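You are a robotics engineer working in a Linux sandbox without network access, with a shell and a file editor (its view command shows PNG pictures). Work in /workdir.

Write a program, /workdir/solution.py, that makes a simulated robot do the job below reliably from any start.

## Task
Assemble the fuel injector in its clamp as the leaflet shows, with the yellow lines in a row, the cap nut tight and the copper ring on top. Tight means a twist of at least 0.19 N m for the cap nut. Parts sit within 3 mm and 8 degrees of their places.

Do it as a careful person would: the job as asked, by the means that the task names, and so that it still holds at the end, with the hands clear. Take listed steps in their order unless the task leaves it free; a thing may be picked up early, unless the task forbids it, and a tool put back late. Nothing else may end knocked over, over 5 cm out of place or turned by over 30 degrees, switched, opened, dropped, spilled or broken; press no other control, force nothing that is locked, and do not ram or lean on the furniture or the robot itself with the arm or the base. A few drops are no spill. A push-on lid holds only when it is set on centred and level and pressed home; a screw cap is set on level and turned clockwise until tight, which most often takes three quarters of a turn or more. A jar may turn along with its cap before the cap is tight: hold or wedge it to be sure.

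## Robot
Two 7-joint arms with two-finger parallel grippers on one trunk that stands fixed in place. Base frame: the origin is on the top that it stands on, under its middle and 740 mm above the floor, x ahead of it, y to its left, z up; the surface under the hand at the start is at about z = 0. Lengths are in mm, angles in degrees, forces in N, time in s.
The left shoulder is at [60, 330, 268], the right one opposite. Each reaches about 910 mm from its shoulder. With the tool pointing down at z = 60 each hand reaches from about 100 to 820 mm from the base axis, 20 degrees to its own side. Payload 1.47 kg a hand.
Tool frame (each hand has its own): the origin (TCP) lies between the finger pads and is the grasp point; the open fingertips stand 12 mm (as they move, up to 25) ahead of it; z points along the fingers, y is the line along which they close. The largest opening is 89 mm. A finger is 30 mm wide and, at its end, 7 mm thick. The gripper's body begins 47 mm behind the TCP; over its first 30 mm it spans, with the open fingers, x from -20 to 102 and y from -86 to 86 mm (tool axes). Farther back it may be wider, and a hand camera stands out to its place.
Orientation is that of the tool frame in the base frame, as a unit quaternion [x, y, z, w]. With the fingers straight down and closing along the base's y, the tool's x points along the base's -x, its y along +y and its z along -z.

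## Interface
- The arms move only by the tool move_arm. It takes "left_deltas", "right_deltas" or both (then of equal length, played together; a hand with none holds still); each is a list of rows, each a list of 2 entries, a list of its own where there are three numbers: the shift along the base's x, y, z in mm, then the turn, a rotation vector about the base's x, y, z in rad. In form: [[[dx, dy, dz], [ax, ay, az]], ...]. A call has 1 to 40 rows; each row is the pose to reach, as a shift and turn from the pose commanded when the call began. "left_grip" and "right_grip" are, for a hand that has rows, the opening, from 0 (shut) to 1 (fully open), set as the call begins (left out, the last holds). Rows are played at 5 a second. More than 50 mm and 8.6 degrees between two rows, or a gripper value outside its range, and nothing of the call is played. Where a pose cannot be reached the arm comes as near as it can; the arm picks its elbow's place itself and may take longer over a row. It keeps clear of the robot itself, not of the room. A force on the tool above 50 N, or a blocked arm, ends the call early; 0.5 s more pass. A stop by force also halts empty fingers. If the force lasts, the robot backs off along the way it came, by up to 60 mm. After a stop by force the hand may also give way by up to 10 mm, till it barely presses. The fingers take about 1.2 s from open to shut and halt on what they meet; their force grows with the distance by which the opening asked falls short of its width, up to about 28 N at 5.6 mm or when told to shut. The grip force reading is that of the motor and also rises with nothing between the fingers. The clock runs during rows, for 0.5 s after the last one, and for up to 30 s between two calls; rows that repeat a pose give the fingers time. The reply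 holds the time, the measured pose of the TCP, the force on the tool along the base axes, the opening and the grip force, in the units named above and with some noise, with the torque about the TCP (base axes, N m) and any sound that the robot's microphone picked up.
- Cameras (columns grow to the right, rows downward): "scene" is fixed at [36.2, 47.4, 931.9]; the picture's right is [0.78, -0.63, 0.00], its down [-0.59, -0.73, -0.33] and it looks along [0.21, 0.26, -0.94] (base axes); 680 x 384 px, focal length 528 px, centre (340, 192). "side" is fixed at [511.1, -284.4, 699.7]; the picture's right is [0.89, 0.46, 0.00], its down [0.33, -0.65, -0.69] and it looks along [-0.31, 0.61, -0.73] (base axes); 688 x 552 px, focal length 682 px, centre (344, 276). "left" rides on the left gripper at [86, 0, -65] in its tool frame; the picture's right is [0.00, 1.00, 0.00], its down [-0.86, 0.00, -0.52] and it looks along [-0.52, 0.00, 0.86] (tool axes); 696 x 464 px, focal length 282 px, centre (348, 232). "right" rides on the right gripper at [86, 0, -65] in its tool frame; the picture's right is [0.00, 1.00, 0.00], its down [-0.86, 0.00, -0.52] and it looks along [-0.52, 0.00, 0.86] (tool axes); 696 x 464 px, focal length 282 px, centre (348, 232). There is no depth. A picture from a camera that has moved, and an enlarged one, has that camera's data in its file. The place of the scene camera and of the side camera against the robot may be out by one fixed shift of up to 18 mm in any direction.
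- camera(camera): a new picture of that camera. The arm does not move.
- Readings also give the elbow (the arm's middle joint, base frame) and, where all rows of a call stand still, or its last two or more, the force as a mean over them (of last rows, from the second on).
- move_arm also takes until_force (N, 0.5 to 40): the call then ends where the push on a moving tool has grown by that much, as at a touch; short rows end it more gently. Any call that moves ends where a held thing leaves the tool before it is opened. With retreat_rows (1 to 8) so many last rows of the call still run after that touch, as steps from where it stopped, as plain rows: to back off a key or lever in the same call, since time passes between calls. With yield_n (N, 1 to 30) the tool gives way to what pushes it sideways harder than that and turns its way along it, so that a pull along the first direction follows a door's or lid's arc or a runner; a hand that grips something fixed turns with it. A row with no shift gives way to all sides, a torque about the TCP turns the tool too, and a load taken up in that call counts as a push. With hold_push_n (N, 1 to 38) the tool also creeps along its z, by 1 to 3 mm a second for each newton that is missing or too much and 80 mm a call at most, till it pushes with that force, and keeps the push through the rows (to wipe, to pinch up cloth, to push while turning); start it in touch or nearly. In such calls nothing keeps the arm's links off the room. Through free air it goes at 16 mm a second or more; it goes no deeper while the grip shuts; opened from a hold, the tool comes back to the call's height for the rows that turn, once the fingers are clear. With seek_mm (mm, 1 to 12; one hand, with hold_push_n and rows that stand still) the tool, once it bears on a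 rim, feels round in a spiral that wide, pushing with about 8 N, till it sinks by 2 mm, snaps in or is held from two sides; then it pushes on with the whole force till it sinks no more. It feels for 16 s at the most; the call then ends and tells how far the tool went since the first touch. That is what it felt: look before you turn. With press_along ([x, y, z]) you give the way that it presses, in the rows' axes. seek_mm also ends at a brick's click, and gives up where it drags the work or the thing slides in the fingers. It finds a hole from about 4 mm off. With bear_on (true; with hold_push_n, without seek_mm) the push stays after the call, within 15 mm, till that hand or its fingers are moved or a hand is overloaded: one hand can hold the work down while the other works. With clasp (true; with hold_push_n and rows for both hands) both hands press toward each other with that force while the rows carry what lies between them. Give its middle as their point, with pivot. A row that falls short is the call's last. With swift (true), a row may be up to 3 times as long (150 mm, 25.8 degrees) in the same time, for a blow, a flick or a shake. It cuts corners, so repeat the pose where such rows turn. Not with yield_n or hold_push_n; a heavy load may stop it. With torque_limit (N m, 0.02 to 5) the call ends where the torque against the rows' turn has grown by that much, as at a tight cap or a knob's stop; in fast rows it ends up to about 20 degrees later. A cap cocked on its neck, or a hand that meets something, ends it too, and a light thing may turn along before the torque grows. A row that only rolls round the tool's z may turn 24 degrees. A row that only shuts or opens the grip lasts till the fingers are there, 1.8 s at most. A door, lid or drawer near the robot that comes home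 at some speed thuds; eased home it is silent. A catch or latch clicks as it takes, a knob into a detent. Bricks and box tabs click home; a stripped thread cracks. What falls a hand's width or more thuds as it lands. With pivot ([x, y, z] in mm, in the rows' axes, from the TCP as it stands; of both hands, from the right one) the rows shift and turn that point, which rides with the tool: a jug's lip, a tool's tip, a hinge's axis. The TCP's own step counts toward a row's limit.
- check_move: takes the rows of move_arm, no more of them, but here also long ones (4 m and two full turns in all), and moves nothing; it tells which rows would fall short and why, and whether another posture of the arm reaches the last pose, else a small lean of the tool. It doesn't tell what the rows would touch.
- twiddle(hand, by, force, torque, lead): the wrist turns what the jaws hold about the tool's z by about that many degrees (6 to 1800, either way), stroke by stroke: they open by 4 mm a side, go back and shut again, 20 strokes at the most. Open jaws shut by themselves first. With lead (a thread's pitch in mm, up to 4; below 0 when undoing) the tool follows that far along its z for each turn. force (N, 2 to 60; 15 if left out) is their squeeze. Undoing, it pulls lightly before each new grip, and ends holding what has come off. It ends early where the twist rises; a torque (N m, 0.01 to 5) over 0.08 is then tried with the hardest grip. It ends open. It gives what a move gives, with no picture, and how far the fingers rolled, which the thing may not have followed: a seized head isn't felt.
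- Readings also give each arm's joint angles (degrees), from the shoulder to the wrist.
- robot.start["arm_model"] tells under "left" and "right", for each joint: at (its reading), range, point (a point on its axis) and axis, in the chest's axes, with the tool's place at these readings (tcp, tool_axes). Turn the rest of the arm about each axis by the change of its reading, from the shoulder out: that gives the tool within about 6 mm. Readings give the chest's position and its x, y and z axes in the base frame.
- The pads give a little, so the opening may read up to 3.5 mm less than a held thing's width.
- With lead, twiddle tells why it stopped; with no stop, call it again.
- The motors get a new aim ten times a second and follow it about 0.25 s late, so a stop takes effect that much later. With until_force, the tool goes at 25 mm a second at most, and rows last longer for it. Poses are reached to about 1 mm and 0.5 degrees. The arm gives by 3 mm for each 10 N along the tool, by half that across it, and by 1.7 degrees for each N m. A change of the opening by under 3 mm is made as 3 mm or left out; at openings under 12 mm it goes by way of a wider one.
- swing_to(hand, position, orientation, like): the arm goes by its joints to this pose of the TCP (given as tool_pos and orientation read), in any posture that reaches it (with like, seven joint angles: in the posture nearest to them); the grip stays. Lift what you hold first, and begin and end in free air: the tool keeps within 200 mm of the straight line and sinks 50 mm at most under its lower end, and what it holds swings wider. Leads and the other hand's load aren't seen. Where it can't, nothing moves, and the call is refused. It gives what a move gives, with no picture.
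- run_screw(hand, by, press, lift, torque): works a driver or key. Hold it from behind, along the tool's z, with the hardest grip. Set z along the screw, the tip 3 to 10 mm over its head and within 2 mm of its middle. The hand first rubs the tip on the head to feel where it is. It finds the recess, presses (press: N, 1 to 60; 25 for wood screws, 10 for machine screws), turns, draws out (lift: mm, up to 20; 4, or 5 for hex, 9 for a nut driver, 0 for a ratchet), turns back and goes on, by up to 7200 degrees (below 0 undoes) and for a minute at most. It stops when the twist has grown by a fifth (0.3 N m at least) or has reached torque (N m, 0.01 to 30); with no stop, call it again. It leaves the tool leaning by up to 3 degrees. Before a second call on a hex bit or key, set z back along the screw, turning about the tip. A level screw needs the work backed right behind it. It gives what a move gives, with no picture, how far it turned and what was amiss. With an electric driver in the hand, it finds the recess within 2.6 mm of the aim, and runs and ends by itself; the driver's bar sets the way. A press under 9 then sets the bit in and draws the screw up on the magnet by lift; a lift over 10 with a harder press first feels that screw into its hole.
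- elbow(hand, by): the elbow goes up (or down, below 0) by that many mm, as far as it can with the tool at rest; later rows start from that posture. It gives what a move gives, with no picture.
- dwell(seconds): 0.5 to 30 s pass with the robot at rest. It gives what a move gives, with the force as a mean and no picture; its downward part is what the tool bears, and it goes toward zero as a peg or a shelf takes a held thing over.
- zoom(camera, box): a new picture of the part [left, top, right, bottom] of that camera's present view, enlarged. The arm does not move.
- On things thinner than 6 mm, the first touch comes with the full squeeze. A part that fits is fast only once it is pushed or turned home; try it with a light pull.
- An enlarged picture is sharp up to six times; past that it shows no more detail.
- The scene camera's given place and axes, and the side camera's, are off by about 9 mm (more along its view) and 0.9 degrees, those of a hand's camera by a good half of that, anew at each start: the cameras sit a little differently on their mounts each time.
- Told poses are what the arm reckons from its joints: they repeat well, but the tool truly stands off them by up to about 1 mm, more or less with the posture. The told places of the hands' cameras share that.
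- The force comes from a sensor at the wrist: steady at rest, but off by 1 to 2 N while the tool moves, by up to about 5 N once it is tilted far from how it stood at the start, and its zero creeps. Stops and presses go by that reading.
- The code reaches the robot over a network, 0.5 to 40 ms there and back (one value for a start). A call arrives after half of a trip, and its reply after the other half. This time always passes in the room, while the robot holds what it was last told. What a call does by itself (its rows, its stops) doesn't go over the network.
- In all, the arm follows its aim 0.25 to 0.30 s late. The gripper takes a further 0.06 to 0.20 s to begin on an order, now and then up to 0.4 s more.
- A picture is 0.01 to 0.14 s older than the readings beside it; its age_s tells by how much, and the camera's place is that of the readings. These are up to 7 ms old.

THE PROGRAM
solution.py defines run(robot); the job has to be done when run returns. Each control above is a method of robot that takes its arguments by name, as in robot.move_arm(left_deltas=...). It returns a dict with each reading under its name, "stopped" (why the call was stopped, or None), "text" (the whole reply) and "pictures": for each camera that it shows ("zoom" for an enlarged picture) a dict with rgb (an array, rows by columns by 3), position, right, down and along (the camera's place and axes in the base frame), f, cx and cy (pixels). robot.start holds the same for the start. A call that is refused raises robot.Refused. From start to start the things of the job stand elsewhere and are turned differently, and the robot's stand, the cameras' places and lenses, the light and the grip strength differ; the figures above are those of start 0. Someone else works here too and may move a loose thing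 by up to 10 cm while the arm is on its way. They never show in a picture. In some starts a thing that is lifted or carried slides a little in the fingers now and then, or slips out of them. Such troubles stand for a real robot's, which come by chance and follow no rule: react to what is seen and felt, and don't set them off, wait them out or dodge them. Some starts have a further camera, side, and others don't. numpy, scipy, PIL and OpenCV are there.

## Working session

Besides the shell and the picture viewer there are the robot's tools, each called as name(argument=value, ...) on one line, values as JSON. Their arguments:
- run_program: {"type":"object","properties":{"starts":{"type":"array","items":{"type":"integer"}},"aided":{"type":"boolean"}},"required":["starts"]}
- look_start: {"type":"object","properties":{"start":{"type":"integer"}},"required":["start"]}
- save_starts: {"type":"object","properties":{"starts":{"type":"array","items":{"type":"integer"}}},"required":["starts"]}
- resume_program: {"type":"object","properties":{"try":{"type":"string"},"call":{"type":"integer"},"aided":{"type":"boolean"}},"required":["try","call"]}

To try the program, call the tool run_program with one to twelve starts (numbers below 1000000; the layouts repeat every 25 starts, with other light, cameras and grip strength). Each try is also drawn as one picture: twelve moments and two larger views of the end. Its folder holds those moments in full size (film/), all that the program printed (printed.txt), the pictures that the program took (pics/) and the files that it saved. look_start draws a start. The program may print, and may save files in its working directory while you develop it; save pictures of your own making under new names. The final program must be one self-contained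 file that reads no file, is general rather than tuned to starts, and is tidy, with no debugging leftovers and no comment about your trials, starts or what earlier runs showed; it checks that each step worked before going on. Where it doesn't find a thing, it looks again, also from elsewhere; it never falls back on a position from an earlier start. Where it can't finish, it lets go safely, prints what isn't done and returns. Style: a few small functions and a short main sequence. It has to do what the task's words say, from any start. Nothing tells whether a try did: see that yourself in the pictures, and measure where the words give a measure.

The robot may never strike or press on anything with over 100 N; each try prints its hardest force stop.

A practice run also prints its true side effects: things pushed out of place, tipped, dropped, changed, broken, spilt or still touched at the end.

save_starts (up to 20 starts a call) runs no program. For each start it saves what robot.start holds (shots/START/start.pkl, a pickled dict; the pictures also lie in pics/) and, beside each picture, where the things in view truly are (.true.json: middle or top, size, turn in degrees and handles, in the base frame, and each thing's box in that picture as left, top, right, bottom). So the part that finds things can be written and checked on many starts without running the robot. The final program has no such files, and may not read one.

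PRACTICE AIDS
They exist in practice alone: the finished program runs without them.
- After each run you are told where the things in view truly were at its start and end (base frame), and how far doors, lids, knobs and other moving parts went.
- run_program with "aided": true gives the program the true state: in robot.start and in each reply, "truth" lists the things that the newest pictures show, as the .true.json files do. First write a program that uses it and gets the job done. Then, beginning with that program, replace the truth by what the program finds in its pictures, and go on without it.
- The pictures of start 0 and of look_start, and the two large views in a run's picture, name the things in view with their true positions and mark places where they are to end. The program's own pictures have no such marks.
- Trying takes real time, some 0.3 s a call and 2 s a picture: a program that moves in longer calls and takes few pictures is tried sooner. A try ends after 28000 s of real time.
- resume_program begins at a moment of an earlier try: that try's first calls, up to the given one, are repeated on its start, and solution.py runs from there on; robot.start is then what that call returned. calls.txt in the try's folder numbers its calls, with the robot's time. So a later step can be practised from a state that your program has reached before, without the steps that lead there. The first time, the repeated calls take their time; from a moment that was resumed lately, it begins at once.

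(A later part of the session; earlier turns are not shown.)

```bash
cd /workdir && ls && wc -l src/* && cat build.py
```

```text
bm
build.py
dev.py
devhook.py
devlib.py
dl
dr
e1.py
e10.py
e11.py
e12.py
e13.py
e14.py
e15.py
e16.py
e17.py
e18.py
e2.py
e20.py
e21.py
e22.py
e23.py
e24.py
e25.py
e26.py
e27.py
e28.py
e3.py
e30.py
e31.py
e32.py
e33.py
e34.py
e35.py
e36.py
e37.py
e38.py
e39.py
e4.py
e40.py
e41.py
e42.py
e43.py
e44.py
e45.py
e5.py
e50.py
e51.py
e52.py
e53.py
e54.py
e55.py
e56.py
e57.py
e58.py
e6.py
e60.py
e61.py
e62.py
e63.py
e64.py
e65.py
e66.py
e67.py
e68.py
e69.py
e7.py
e70.py
e71.py
e72.py
e73.py
e8.py
e9.py
ed.py
ev
final1.py
final2.py
final3.py
k1.py
k2.py
kin.py
lg
m0.pkl
m1.pkl
mk
mv.py
o1.txt
o2.txt
o3.txt
par
pics
rp.py
runs
seats.py
sh.py
sheet.py
shots
show.py
solution.py
src
start0
t.py
t_main.py
tdrop.py
tdrop2.py
tl.py
tprobe.py
tres.py
tres2.py
tres3.py
v
   67 src/a_geom.py
   14 src/b_const.py
  256 src/c_see.py
  207 src/d_hand.py
   79 src/e_map.py
   83 src/f_parts.py
  322 src/g_site.py
  158 src/h_grasp.py
  264 src/i_job.py
   49 src/j_main.py
 1499 total
import glob
parts=[''.join(l for l in open(f) if '#DEV' not in l).strip('\n') for f in sorted(glob.glob('/workdir/src/*.py'))]
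s='\n\n\n'.join(parts)+'\n'
open('/workdir/solution.py','w').write(s)
print(len(s.splitlines()),'lines; longest',max(map(len,s.splitlines())))
```

```bash
cd /workdir && python build.py && sed -n 1,420p solution.py
```

```text
1489 lines; longest 120
"""Assembles the fuel injector in its clamp with the left arm.

The hand camera surveys the table and is calibrated on the injector body. Then each part, in the
leaflet's order, is measured from close by, taken, lowered into its seat by feel and checked there.
Lengths are in mm, angles in degrees and forces in N.
"""
from collections import Counter
from contextlib import suppress
from copy import copy
from dataclasses import dataclass
from functools import cache, cached_property, lru_cache
from itertools import groupby, product

import cv2
import numpy as np
from scipy import ndimage
from scipy.optimize import least_squares
from scipy.spatial.transform import Rotation

EX, EY, EZ = np.eye(3)


def unit(v):
    return v / (np.linalg.norm(v, axis=-1, keepdims=True) + 1e-9)


def turn(axis, degrees):
    return Rotation.from_rotvec(np.multiply(axis, degrees), degrees=True).as_matrix()


def heading(v):
    return np.degrees(np.arctan2(v[1], v[0]))


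def wrap(degrees):
    return (degrees + 180) % 360 - 180


def frame(position, axes=np.eye(3)):
    """A pose as a 4 x 4 matrix."""
    pose = np.eye(4)
    pose[:3, :3], pose[:3, 3] = axes, position
    return pose


def carry(pose, points):
    return np.asarray(points) @ pose[:3, :3].T + pose[:3, 3]


def nudged(pose, step):
    """The pose shifted by step[:3] (mm) and turned by step[3:] (degrees), both in the outer axes."""
    return frame(pose[:3, 3] + step[:3], turn(np.asarray(step[3:], float), 1) @ pose[:3, :3])


def raised(pose, height):
    return nudged(pose, [0, 0, height, 0, 0, 0])


def lattice(*spans):
    """All points of a grid with the given (from, to, step) along each axis."""
    axes = [np.linspace(a, b, int(np.ceil(abs(b - a) / step)) + 1) for a, b, step in spans]
    return np.stack(np.meshgrid(*axes, indexing="ij"), -1).reshape(-1, len(spans))


def square(half, step):
    """The points of a level grid about the origin."""
    return lattice((-half, half, step), (-half, half, step), (0, 0, 1))


CAMERA = frame([86, 0, -65], np.array([[0, 1, 0], [-0.8566, 0, -0.516], [-0.516, 0, 0.8566]]).T)
PICTURE, FOCAL = np.array([696, 464]), 282.5
FINGERTIP = 25.0
BODY_TOP = 100.4
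COLLAR = 18.4  # the height of the nozzle's
DOWELS = (4.35, 11.93), (4.35, -11.93)
SHIFTS, SHIFTS_AND_YAW, SLIDES_AND_YAW = np.eye(6)[:3], np.eye(6)[[0, 1, 2, 5]], np.eye(6)[[0, 1, 5]]
MOUNT_TRUST = np.repeat([0.25, 2.0], 3)
UP, DOWN, OUT = (0, 1), (0, -1), (1, 0)
WRIST = 247.0  # from the TCP back to the wrist's bend
TIGHT = 0.25  # N m; the cap nut needs 0.19
SLIP = 20.0  # how far a held part may have slid down in the fingers
MAST_ROOM = 150.0  # kept between the elbow and the robot's mast
EASY_JOINTS = np.array([170, 100, 35, 179, 171, 170, 171])


class Shape:
    """A turned part: its profile of (radius, height) corners, from the foot round the outside to the
    top. Circles (x, y, z, radius, facing) and the corners of a flat outline add further edges."""

    def __init__(self, profile, circles=(), corners=()):
        self.profile = np.array(profile, float)
        self.radius, self.height = self.profile.max(0)
        sides = np.diff(self.profile, axis=0)
        normals = unit(sides[:, ::-1] * [1, -1])
        rims = []
        for (r, z), before, after in zip(self.profile[1:-1], normals, normals[1:]):
            if before[0] * after[1] - before[1] * after[0] > 0.3:
                rims.append(self.circle(0, 0, z, r, before, after))
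        rims += [self.circle(*circle, circle[-1]) for circle in circles]
        for a, b in zip(corners, np.roll(corners, 1, 0)):
            rims.append(np.broadcast_arrays(np.linspace(a, b, 20)[1:-1], unit(b - a), EZ, EZ))
        self.rim = np.concatenate(rims, axis=1)
        self.limb = np.array([(*(start + side * t), side[0] / side[1])
                              for start, side in zip(self.profile, sides) if side[1] > max(2, 2 * abs(side[0]))
                              for t in np.linspace(0.15, 0.85, int(np.clip(side[1] / 1.5, 3, 14)))]).reshape(-1, 3)
        box = lattice(*[(-self.radius, self.radius, 1.3)] * 2, (0, self.height, 1.3))
        self.solid, self.middle = box[self.depth(box) >= 0], self.height / 2 * EZ
        self.flip = frame(2 * self.middle, turn(EX, 180))
        self.reversible = np.allclose(self.profile[:, 0], self.profile[::-1, 0])
        self.core = np.array([turn(EZ, 137 * i) @ [0.6 * self.depth(z * EZ), 0, z]
                              for i, z in enumerate(np.linspace(0.2, 0.8, 16) * self.height)])

    @staticmethod
    def circle(x, y, z, r, *faces):
        a = np.linspace(0, 2 * np.pi, int(12 + 1.5 * r), endpoint=False)
        out = np.stack([np.cos(a), np.sin(a), 0 * a], 1)
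        return np.array([[x, y, z] + r * out, np.cross(EZ, out), *(nr * out + nz * EZ for nr, nz in faces)])

    def above(self, z):
        """The shape without its edges below that height."""
        shape = copy(self)
        shape.rim, shape.limb = self.rim[:, self.rim[0, :, 2] > z], self.limb[self.limb[:, 1] > z]
        return shape

    def bottom(self, pose):
        """The height of its lowest point at that pose."""
        return pose[2, 3] + (self.profile @ [-np.hypot(*pose[2, :2]), pose[2, 2]]).min()

    def tilted(self, tilt):
        """The pose in which it rests with its middle over the origin and its axis so far from upright."""
        pose = frame(0, turn(EY, tilt)) @ frame(-self.middle)
        return raised(pose, -self.bottom(pose))

    def edges(self, eye):
        """Points on the edges seen from each eye (part axes), their directions and whether they show."""
        points, along, face_a, face_b = self.rim
        sight = eye[:, None] - points
        shows = np.maximum((sight * face_a).sum(-1), (sight * face_b).sum(-1)) > 0
        points, along = (np.broadcast_to(a, sight.shape) for a in (points, along))
        r, z, slope = self.limb.T[..., None]
        level = eye[:, None] * [1, 1, 0]
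        sine = r / np.maximum(np.linalg.norm(level, axis=-1, keepdims=True), 1e-6)
        for side in (1, -1):
            out = unit(level) * sine + side * np.cross(EZ, unit(level)) * np.sqrt(np.clip(1 - sine ** 2, 0, 1))
            points = np.concatenate([points, r * out + z * EZ], 1)
            along = np.concatenate([along, EZ + slope * out], 1)
            shows = np.concatenate([shows, sine[..., 0] < 0.7], 1)
        return points, along, shows

    def depth(self, points):
        """How far the points lie within the part's side."""
        return np.interp(points[..., 2] * 0.999, *self.profile.T[::-1], 0, 0) - np.linalg.norm(points[..., :2], axis=-1)

    def hides(self, points, eye):
        """Which of the points the part itself hides from the eye."""
        return (self.depth(points[:, None] + unit(eye - points)[:, None] * np.arange(1, 50, 1.5)[:, None]) > 0.3).any(1)


class View:
    """A picture of a hand camera. All views of that camera share mount, its error on the hand, and
    table, the colour in which it sees the table."""

    def __init__(self, picture, mount, table):
        self.told = frame(picture["position"], np.array([picture[k] for k in ("right", "down", "along")]).T)
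        self.lens = np.array([[picture["f"], 0, picture["cx"]], [0, picture["f"], picture["cy"]], [0, 0, 1]])
        self.mount, self.table = mount, table
        enlarged = picture["f"] > 1.8 * FOCAL
        self.tone = cv2.GaussianBlur(np.sqrt(np.float32(picture["rgb"]) + 4), (0, 0), 1.3 if enlarged else 0.8)
        gx, gy = (cv2.Sobel(self.tone, -1, *d) / 8 for d in ((1, 0), (0, 1)))
        doubled = np.dstack([(gx * gx - gy * gy).sum(-1), 2 * (gx * gy).sum(-1)])
        strength = np.linalg.norm(doubled, axis=-1, keepdims=True)
        self.grain = doubled / (strength + 4 * np.median(strength) + 0.02)
        red, green, blue = np.moveaxis(2 * np.log(self.tone), -1, 0)
        self.colour = np.dstack([red - green, blue - green, green])

    @property
    def pose(self):
        return self.told @ nudged(np.eye(4), self.mount)

    def matrix(self, pose=np.eye(4)):
        return self.lens @ (np.linalg.inv(self.pose) @ pose)[:3]

    def project(self, points, pose=np.eye(4)):
        m = self.matrix(pose)
        q = points @ m[:, :3].T + m[:, 3]
        return q[..., :2] / np.maximum(q[..., 2:], 1) - 0.5

    def scale(self, point):
        """Pixels per mm at that point."""
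        return self.lens[0, 0] / max(1.0, (point - self.pose[:3, 3]) @ self.pose[:3, 2])

    def tinted(self, tint):
        """The pixels whose colour differs from the table's by about that tint."""
        return np.float32(np.linalg.norm(self.colour[..., :2] - self.table[:2] - tint, axis=-1) < 0.15)

    @cached_property
    def bare(self):
        return self.tinted(0) * (self.colour[..., 2] > self.table[2] - 0.8)

    def news(self, earlier):
        """The pixels that show something which an earlier view from the same place does not."""
        now, then, near = self.tone * np.median(earlier.tone / self.tone), earlier.tone, np.ones((3, 3))
        contrast, before = (cv2.morphologyEx(tone, cv2.MORPH_GRADIENT, near).max(-1) for tone in (now, then))
        changed = np.abs(now - then).max(-1) > 0.45 + 0.8 * cv2.dilate(before, near)
        return np.float32(changed & (cv2.GaussianBlur(contrast - before, (0, 0), 5) > 0))

    @lru_cache(maxsize=16)
    def spread(self, sigma):
        near, wide = (cv2.GaussianBlur(self.grain, (0, 0), s) for s in (sigma, 2 * sigma + 3))
        return (near - 0.8 * wide) * np.float32(np.hypot(1, sigma / 1.8))

    def blurred(self, sigma):
        """The directions of the edges, spread over about sigma pixels; even texture cancels out."""
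        return self.spread(round(2 * float(np.clip(sigma, 0.5, 12))) / 2)

    def outline(self, shape, pose, shifts=np.zeros((1, 3))):
        """The shape's edges at the pose, moved by each of the shifts: points, pixels, normals, weights."""
        shifts = shifts @ pose[:3, :3]
        eye = carry(np.linalg.inv(pose), self.pose[:3, 3])
        points, along, shows = shape.edges(eye - shifts)
        points = points + shifts[:, None]
        pixels = self.project(points, pose)
        step = self.project(points + along, pose) - pixels
        return points, pixels, unit(step)[..., ::-1] * [1, -1], shows


def sample(image, pixels):
    """The image's values at the pixels (rows x columns x 2), zero outside it."""
    return cv2.remap(image, np.ascontiguousarray(pixels, np.float32), None, cv2.INTER_LINEAR)


def agreement(grain, normals):
    """Near 1 where the grain is that of a clear edge with this normal, near -1 across it."""
    nx, ny = np.moveaxis(normals, -1, 0)
    return grain[..., 0] * (nx * nx - ny * ny) + grain[..., 1] * 2 * nx * ny


def likeness(shape, pose, shifts, views, blur):
    """For each shift of the pose: how well the edges in the best views follow the shape, less how much
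    bare table shows through it."""
    scores, gaps = [], []
    for view in views:
        _, pixels, normals, shows = view.outline(shape, pose, shifts)
        distance = max(100, view.pose[2, 3] - pose[2, 3] - shifts[0, 2])
        grain = sample(view.blurred(blur * view.lens[0, 0] / distance), pixels)
        scores.append((agreement(grain, normals) * shows).sum(1) / np.maximum(shows.sum(1), 1))
        gaps.append(sample(view.bare, view.project(carry(pose, shape.core) + shifts[:, None])).mean(1))
    return np.sort(scores, axis=0)[-3:].mean(0) - 0.3 * (shape.radius > 5) * np.sort(gaps, axis=0)[-3:].mean(0)


def search(shape, poses, shifts, views, blur, count=1):
    """The best few (score, pose) among the poses moved by each of the shifts, well apart from each other."""
    scores = np.array([np.concatenate([likeness(shape, pose, shifts[i:i + 2000], views, blur)
                                       for i in range(0, len(shifts), 2000)] + [[]]) for pose in poses])
    found = []
    while len(found) < count and (scores > -1).any():
        i, j = np.unravel_index(scores.argmax(), scores.shape)
        found.append((scores[i, j], frame(shifts[j]) @ poses[i]))
        scores[:, np.linalg.norm(shifts - shifts[j], axis=1) < 15] = -1
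    return found


def distinct(found, shape):
    """The poses of these (score, pose), the best first, without those that are at the place of a better one."""
    poses = []
    for _, pose in sorted(found, key=lambda item: -item[0]):
        if all(np.linalg.norm(carry(pose - other, shape.middle)) > 6 for other in poses):
            poses.append(pose)
    return poses


def settle(shape, pose, views, span, yaws=(0,)):
    """The best pose within span mm of the given one, on its level, turned by one of the yaws."""
    poses = [nudged(pose, [0, 0, 0, 0, 0, yaw]) for yaw in yaws]
    return search(shape, poses, square(span, span / 8), views, span / 14)[0][1]


def match_edges(view, shape, pose, reach):
    """Pairs the shape's edge points with the picture's edges within reach (mm) of them."""
    points, pixels, normals, shows = (a[0] for a in view.outline(shape, pose))
    shows = shows & ~shape.hides(points, carry(np.linalg.inv(pose), view.pose[:3, 3]))
    shows &= (pixels > 2).all(1) & (pixels < np.array(view.tone.shape[1::-1]) - 3).all(1)
    scale = view.scale(pose[:3, 3])
    span = max(2.5, reach * scale)
    offsets = np.arange(-np.ceil(span) - 2, np.ceil(span) + 2.1, 0.5)
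    line = sample(view.tone, pixels[:, None] + offsets[:, None] * normals[:, None])
    slope = np.linalg.norm(ndimage.gaussian_filter1d(line, 1.5, axis=1, order=1), axis=-1) * 2
    peak = (slope[:, 1:-1] >= slope[:, :-2]) & (slope[:, 1:-1] >= slope[:, 2:])
    best = (peak * np.sqrt(slope[:, 1:-1]) * np.exp(-(offsets[1:-1] / span) ** 2)).argmax(1) + 1
    a, b, c = (slope[np.arange(len(best)), best + i] for i in (-1, 0, 1))
    offset = offsets[best] + 0.25 * (a - c) / np.minimum(a - 2 * b + c, -1e-6)
    pixels = pixels + offset[:, None] * normals
    weight = np.clip(3 * agreement(sample(view.blurred(1.5), pixels[None])[0], normals) - 0.2, 0, 1)
    return points[shows], pixels[shows], normals[shows] / scale, (weight * (np.abs(offset) < span + 1))[shows]


def softened(errors, scale):
    """Errors far beyond the scale count for little."""
    return np.sign(errors) * scale * np.sqrt(np.log1p((errors / scale) ** 2))


def fit(shape, pose, views, free, reaches=(2, 1, 0.6, 0.4), with_mount=False):
    """Moves the pose along the free steps till the shape's edges lie on those in the views; with_mount
    also moves the camera's mount. Gives the pose and the share of the edges that was found."""
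    free, mount = np.array(free, float), views[0].mount
    for reach in reaches:
        pairs = [match_edges(view, shape, pose, reach) for view in views]
        weights = np.concatenate([p[3] for p in pairs])
        if weights.sum() < 6:
            return pose, 0.0

        def misses(x):
            if with_mount:
                mount[:] = x[len(free):]
            moved = nudged(pose, x[:len(free)] @ free)
            return np.concatenate([((view.project(points, moved) - pixels) * normals).sum(1)
                                   for view, (points, pixels, normals, _) in zip(views, pairs)])

        start = np.r_[np.zeros(len(free)), mount if with_mount else []]
        trust = np.r_[np.full(len(free), 0.01), MOUNT_TRUST][:len(start)]
        x = least_squares(lambda x: np.r_[softened(misses(x) * weights, reach / 4), trust * x], start, max_nfev=12).x
        errors, pose = misses(x), nudged(pose, x[:len(free)] @ free)
    return pose, float(np.mean(weights * (np.abs(errors) < 0.7 * reaches[-1])))


def calibrate(shape, pose, views):
    """Finds the camera's mount and the pose of a shape whose height is known; gives what fit gives."""
    mount, position = views[0].mount, pose[:3, 3]
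    poses, shifts = [frame(position, turn(EZ, yaw)) for yaw in range(0, 360, 15)], square(36, 1.8)
    middles = [view.project(search(shape, poses, shifts, [view], 1)[0][1][:3, 3]) for view in views]

    def misses(x):
        mount[:] = x[2:]
        errors = [(view.project(position + [*x[:2], 0]) - middle) / view.scale(position)
                  for view, middle in zip(views, middles)]
        return np.r_[softened(np.ravel(errors), 3) * 3, MOUNT_TRUST * mount]

    x = least_squares(misses, np.zeros(8)).x
    pose = settle(shape, frame(position + [*x[:2], 0]), views, 3, range(0, 360, 6))
    return fit(shape, pose, views, SLIDES_AND_YAW, with_mount=True)


class Trouble(Exception):
    """A step that did not go as planned."""


def tool_axes(side, lean=0.0, roll=0.0):
    """Fingers down with the camera toward the heading side; lean tips them toward the camera, roll across it."""
    return turn(EZ, side) @ turn(EX, roll) @ turn(EY, -lean) * [1, -1, -1]


def between(a, b):
    """The shift and turn that take pose a to pose b."""
    return np.r_[b[:3, 3] - a[:3, 3], Rotation.from_matrix(b[:3, :3] @ a[:3, :3].T).as_rotvec(degrees=True)]


def steps(poses, shift, angle):
    """The poses after the first, with more put in so that no step is longer than shift or angle."""
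    out = []
    for a, b in zip(poses, poses[1:]):
        way = between(a, b)
        n = int(max(np.linalg.norm(way[:3]) / shift, np.linalg.norm(way[3:]) / angle)) + 1
        out += [nudged(a, way * i / n) for i in range(1, n + 1)]
    return out


class Arm:
    """The joints of an arm, in degrees, and where they put its tool."""

    def __init__(self, model, chest):
        self.at, self.axes = np.array(model["at"]), unit(np.array(model["axis"]))
        axes = Rotation.from_matrix(np.transpose(model["tool_axes"])).as_matrix()
        self.hinges, self.tool = np.add(model["point"], chest), frame(np.add(model["tcp"], chest), axes)
        low, high = np.transpose(model["range"])
        self.limits = np.maximum(low + 2, -EASY_JOINTS), np.minimum(high - 2, EASY_JOINTS)

    def posed(self, joints):
        """The tool's pose and the places of the joints."""
        moved, hinges = np.eye(4), []
        for hinge, axes in zip(self.hinges, turn(self.axes, (joints - self.at)[:, None])):
            hinges.append(carry(moved, hinge))
            moved = moved @ frame(hinge - axes @ hinge, axes)
        return moved @ self.tool, np.array(hinges)

    def solve(self, pose, start, weights):
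        """Joints that give the pose, stay near the start by these weights and keep the elbow off the mast; or None."""
        def misses(joints):
            tool, hinges = self.posed(joints)
            crowding = max(0, MAST_ROOM - np.hypot(*hinges[3, :2]))
            return np.r_[between(tool, pose) * [1, 1, 1, 4, 4, 4], 0.2 * crowding, weights * (joints - start)]

        limits = np.minimum(self.limits[0], start - 1), np.maximum(self.limits[1], start + 1)
        best = least_squares(misses, start, bounds=limits, ftol=1e-3, max_nfev=60)
        return best.x if np.abs(best.fun[:6]).max() < 1.5 else None

    def posture(self, pose):
        """Joints that give the pose with the elbow up and, if that will do, the wrist not turned over; or None."""
        swivel = np.clip(heading(carry(pose, -WRIST * EZ) - self.hinges[0]) * self.axes[0, 2], -165, 165)
        for wrists in product((-60, 0, 60), (50, 110), (-120, 0, 120)), product((-150, 150), (-50,), (-120, 0, 120)):
            starts = [np.array([swivel, -30, 0, 150, *wrist]) for wrist in wrists]
            starts.sort(key=lambda start: np.linalg.norm(between(self.posed(start)[0], pose)[3:]))
            for start in starts[:3]:
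                joints = self.solve(pose, start, 0.05 * np.eye(7)[2])
                if joints is not None:
                    return joints


class Hand:
    """One arm: its readings, moves and camera."""

    def __init__(self, robot, name):
        self.robot, self.name, self.reply = robot, name, robot.start
        self.arm = Arm(robot.start["arm_model"][name], robot.start["chest position"])
        self.shoulder, self.mount, self.table = self.arm.hinges[0], np.zeros(6), np.zeros(3)
        self.aim, self.load, self.tried = self.pose, np.zeros((0, 3)), Counter()

    def read(self, what):
        return self.reply[f"{self.name}_{what}"]

    @property
```

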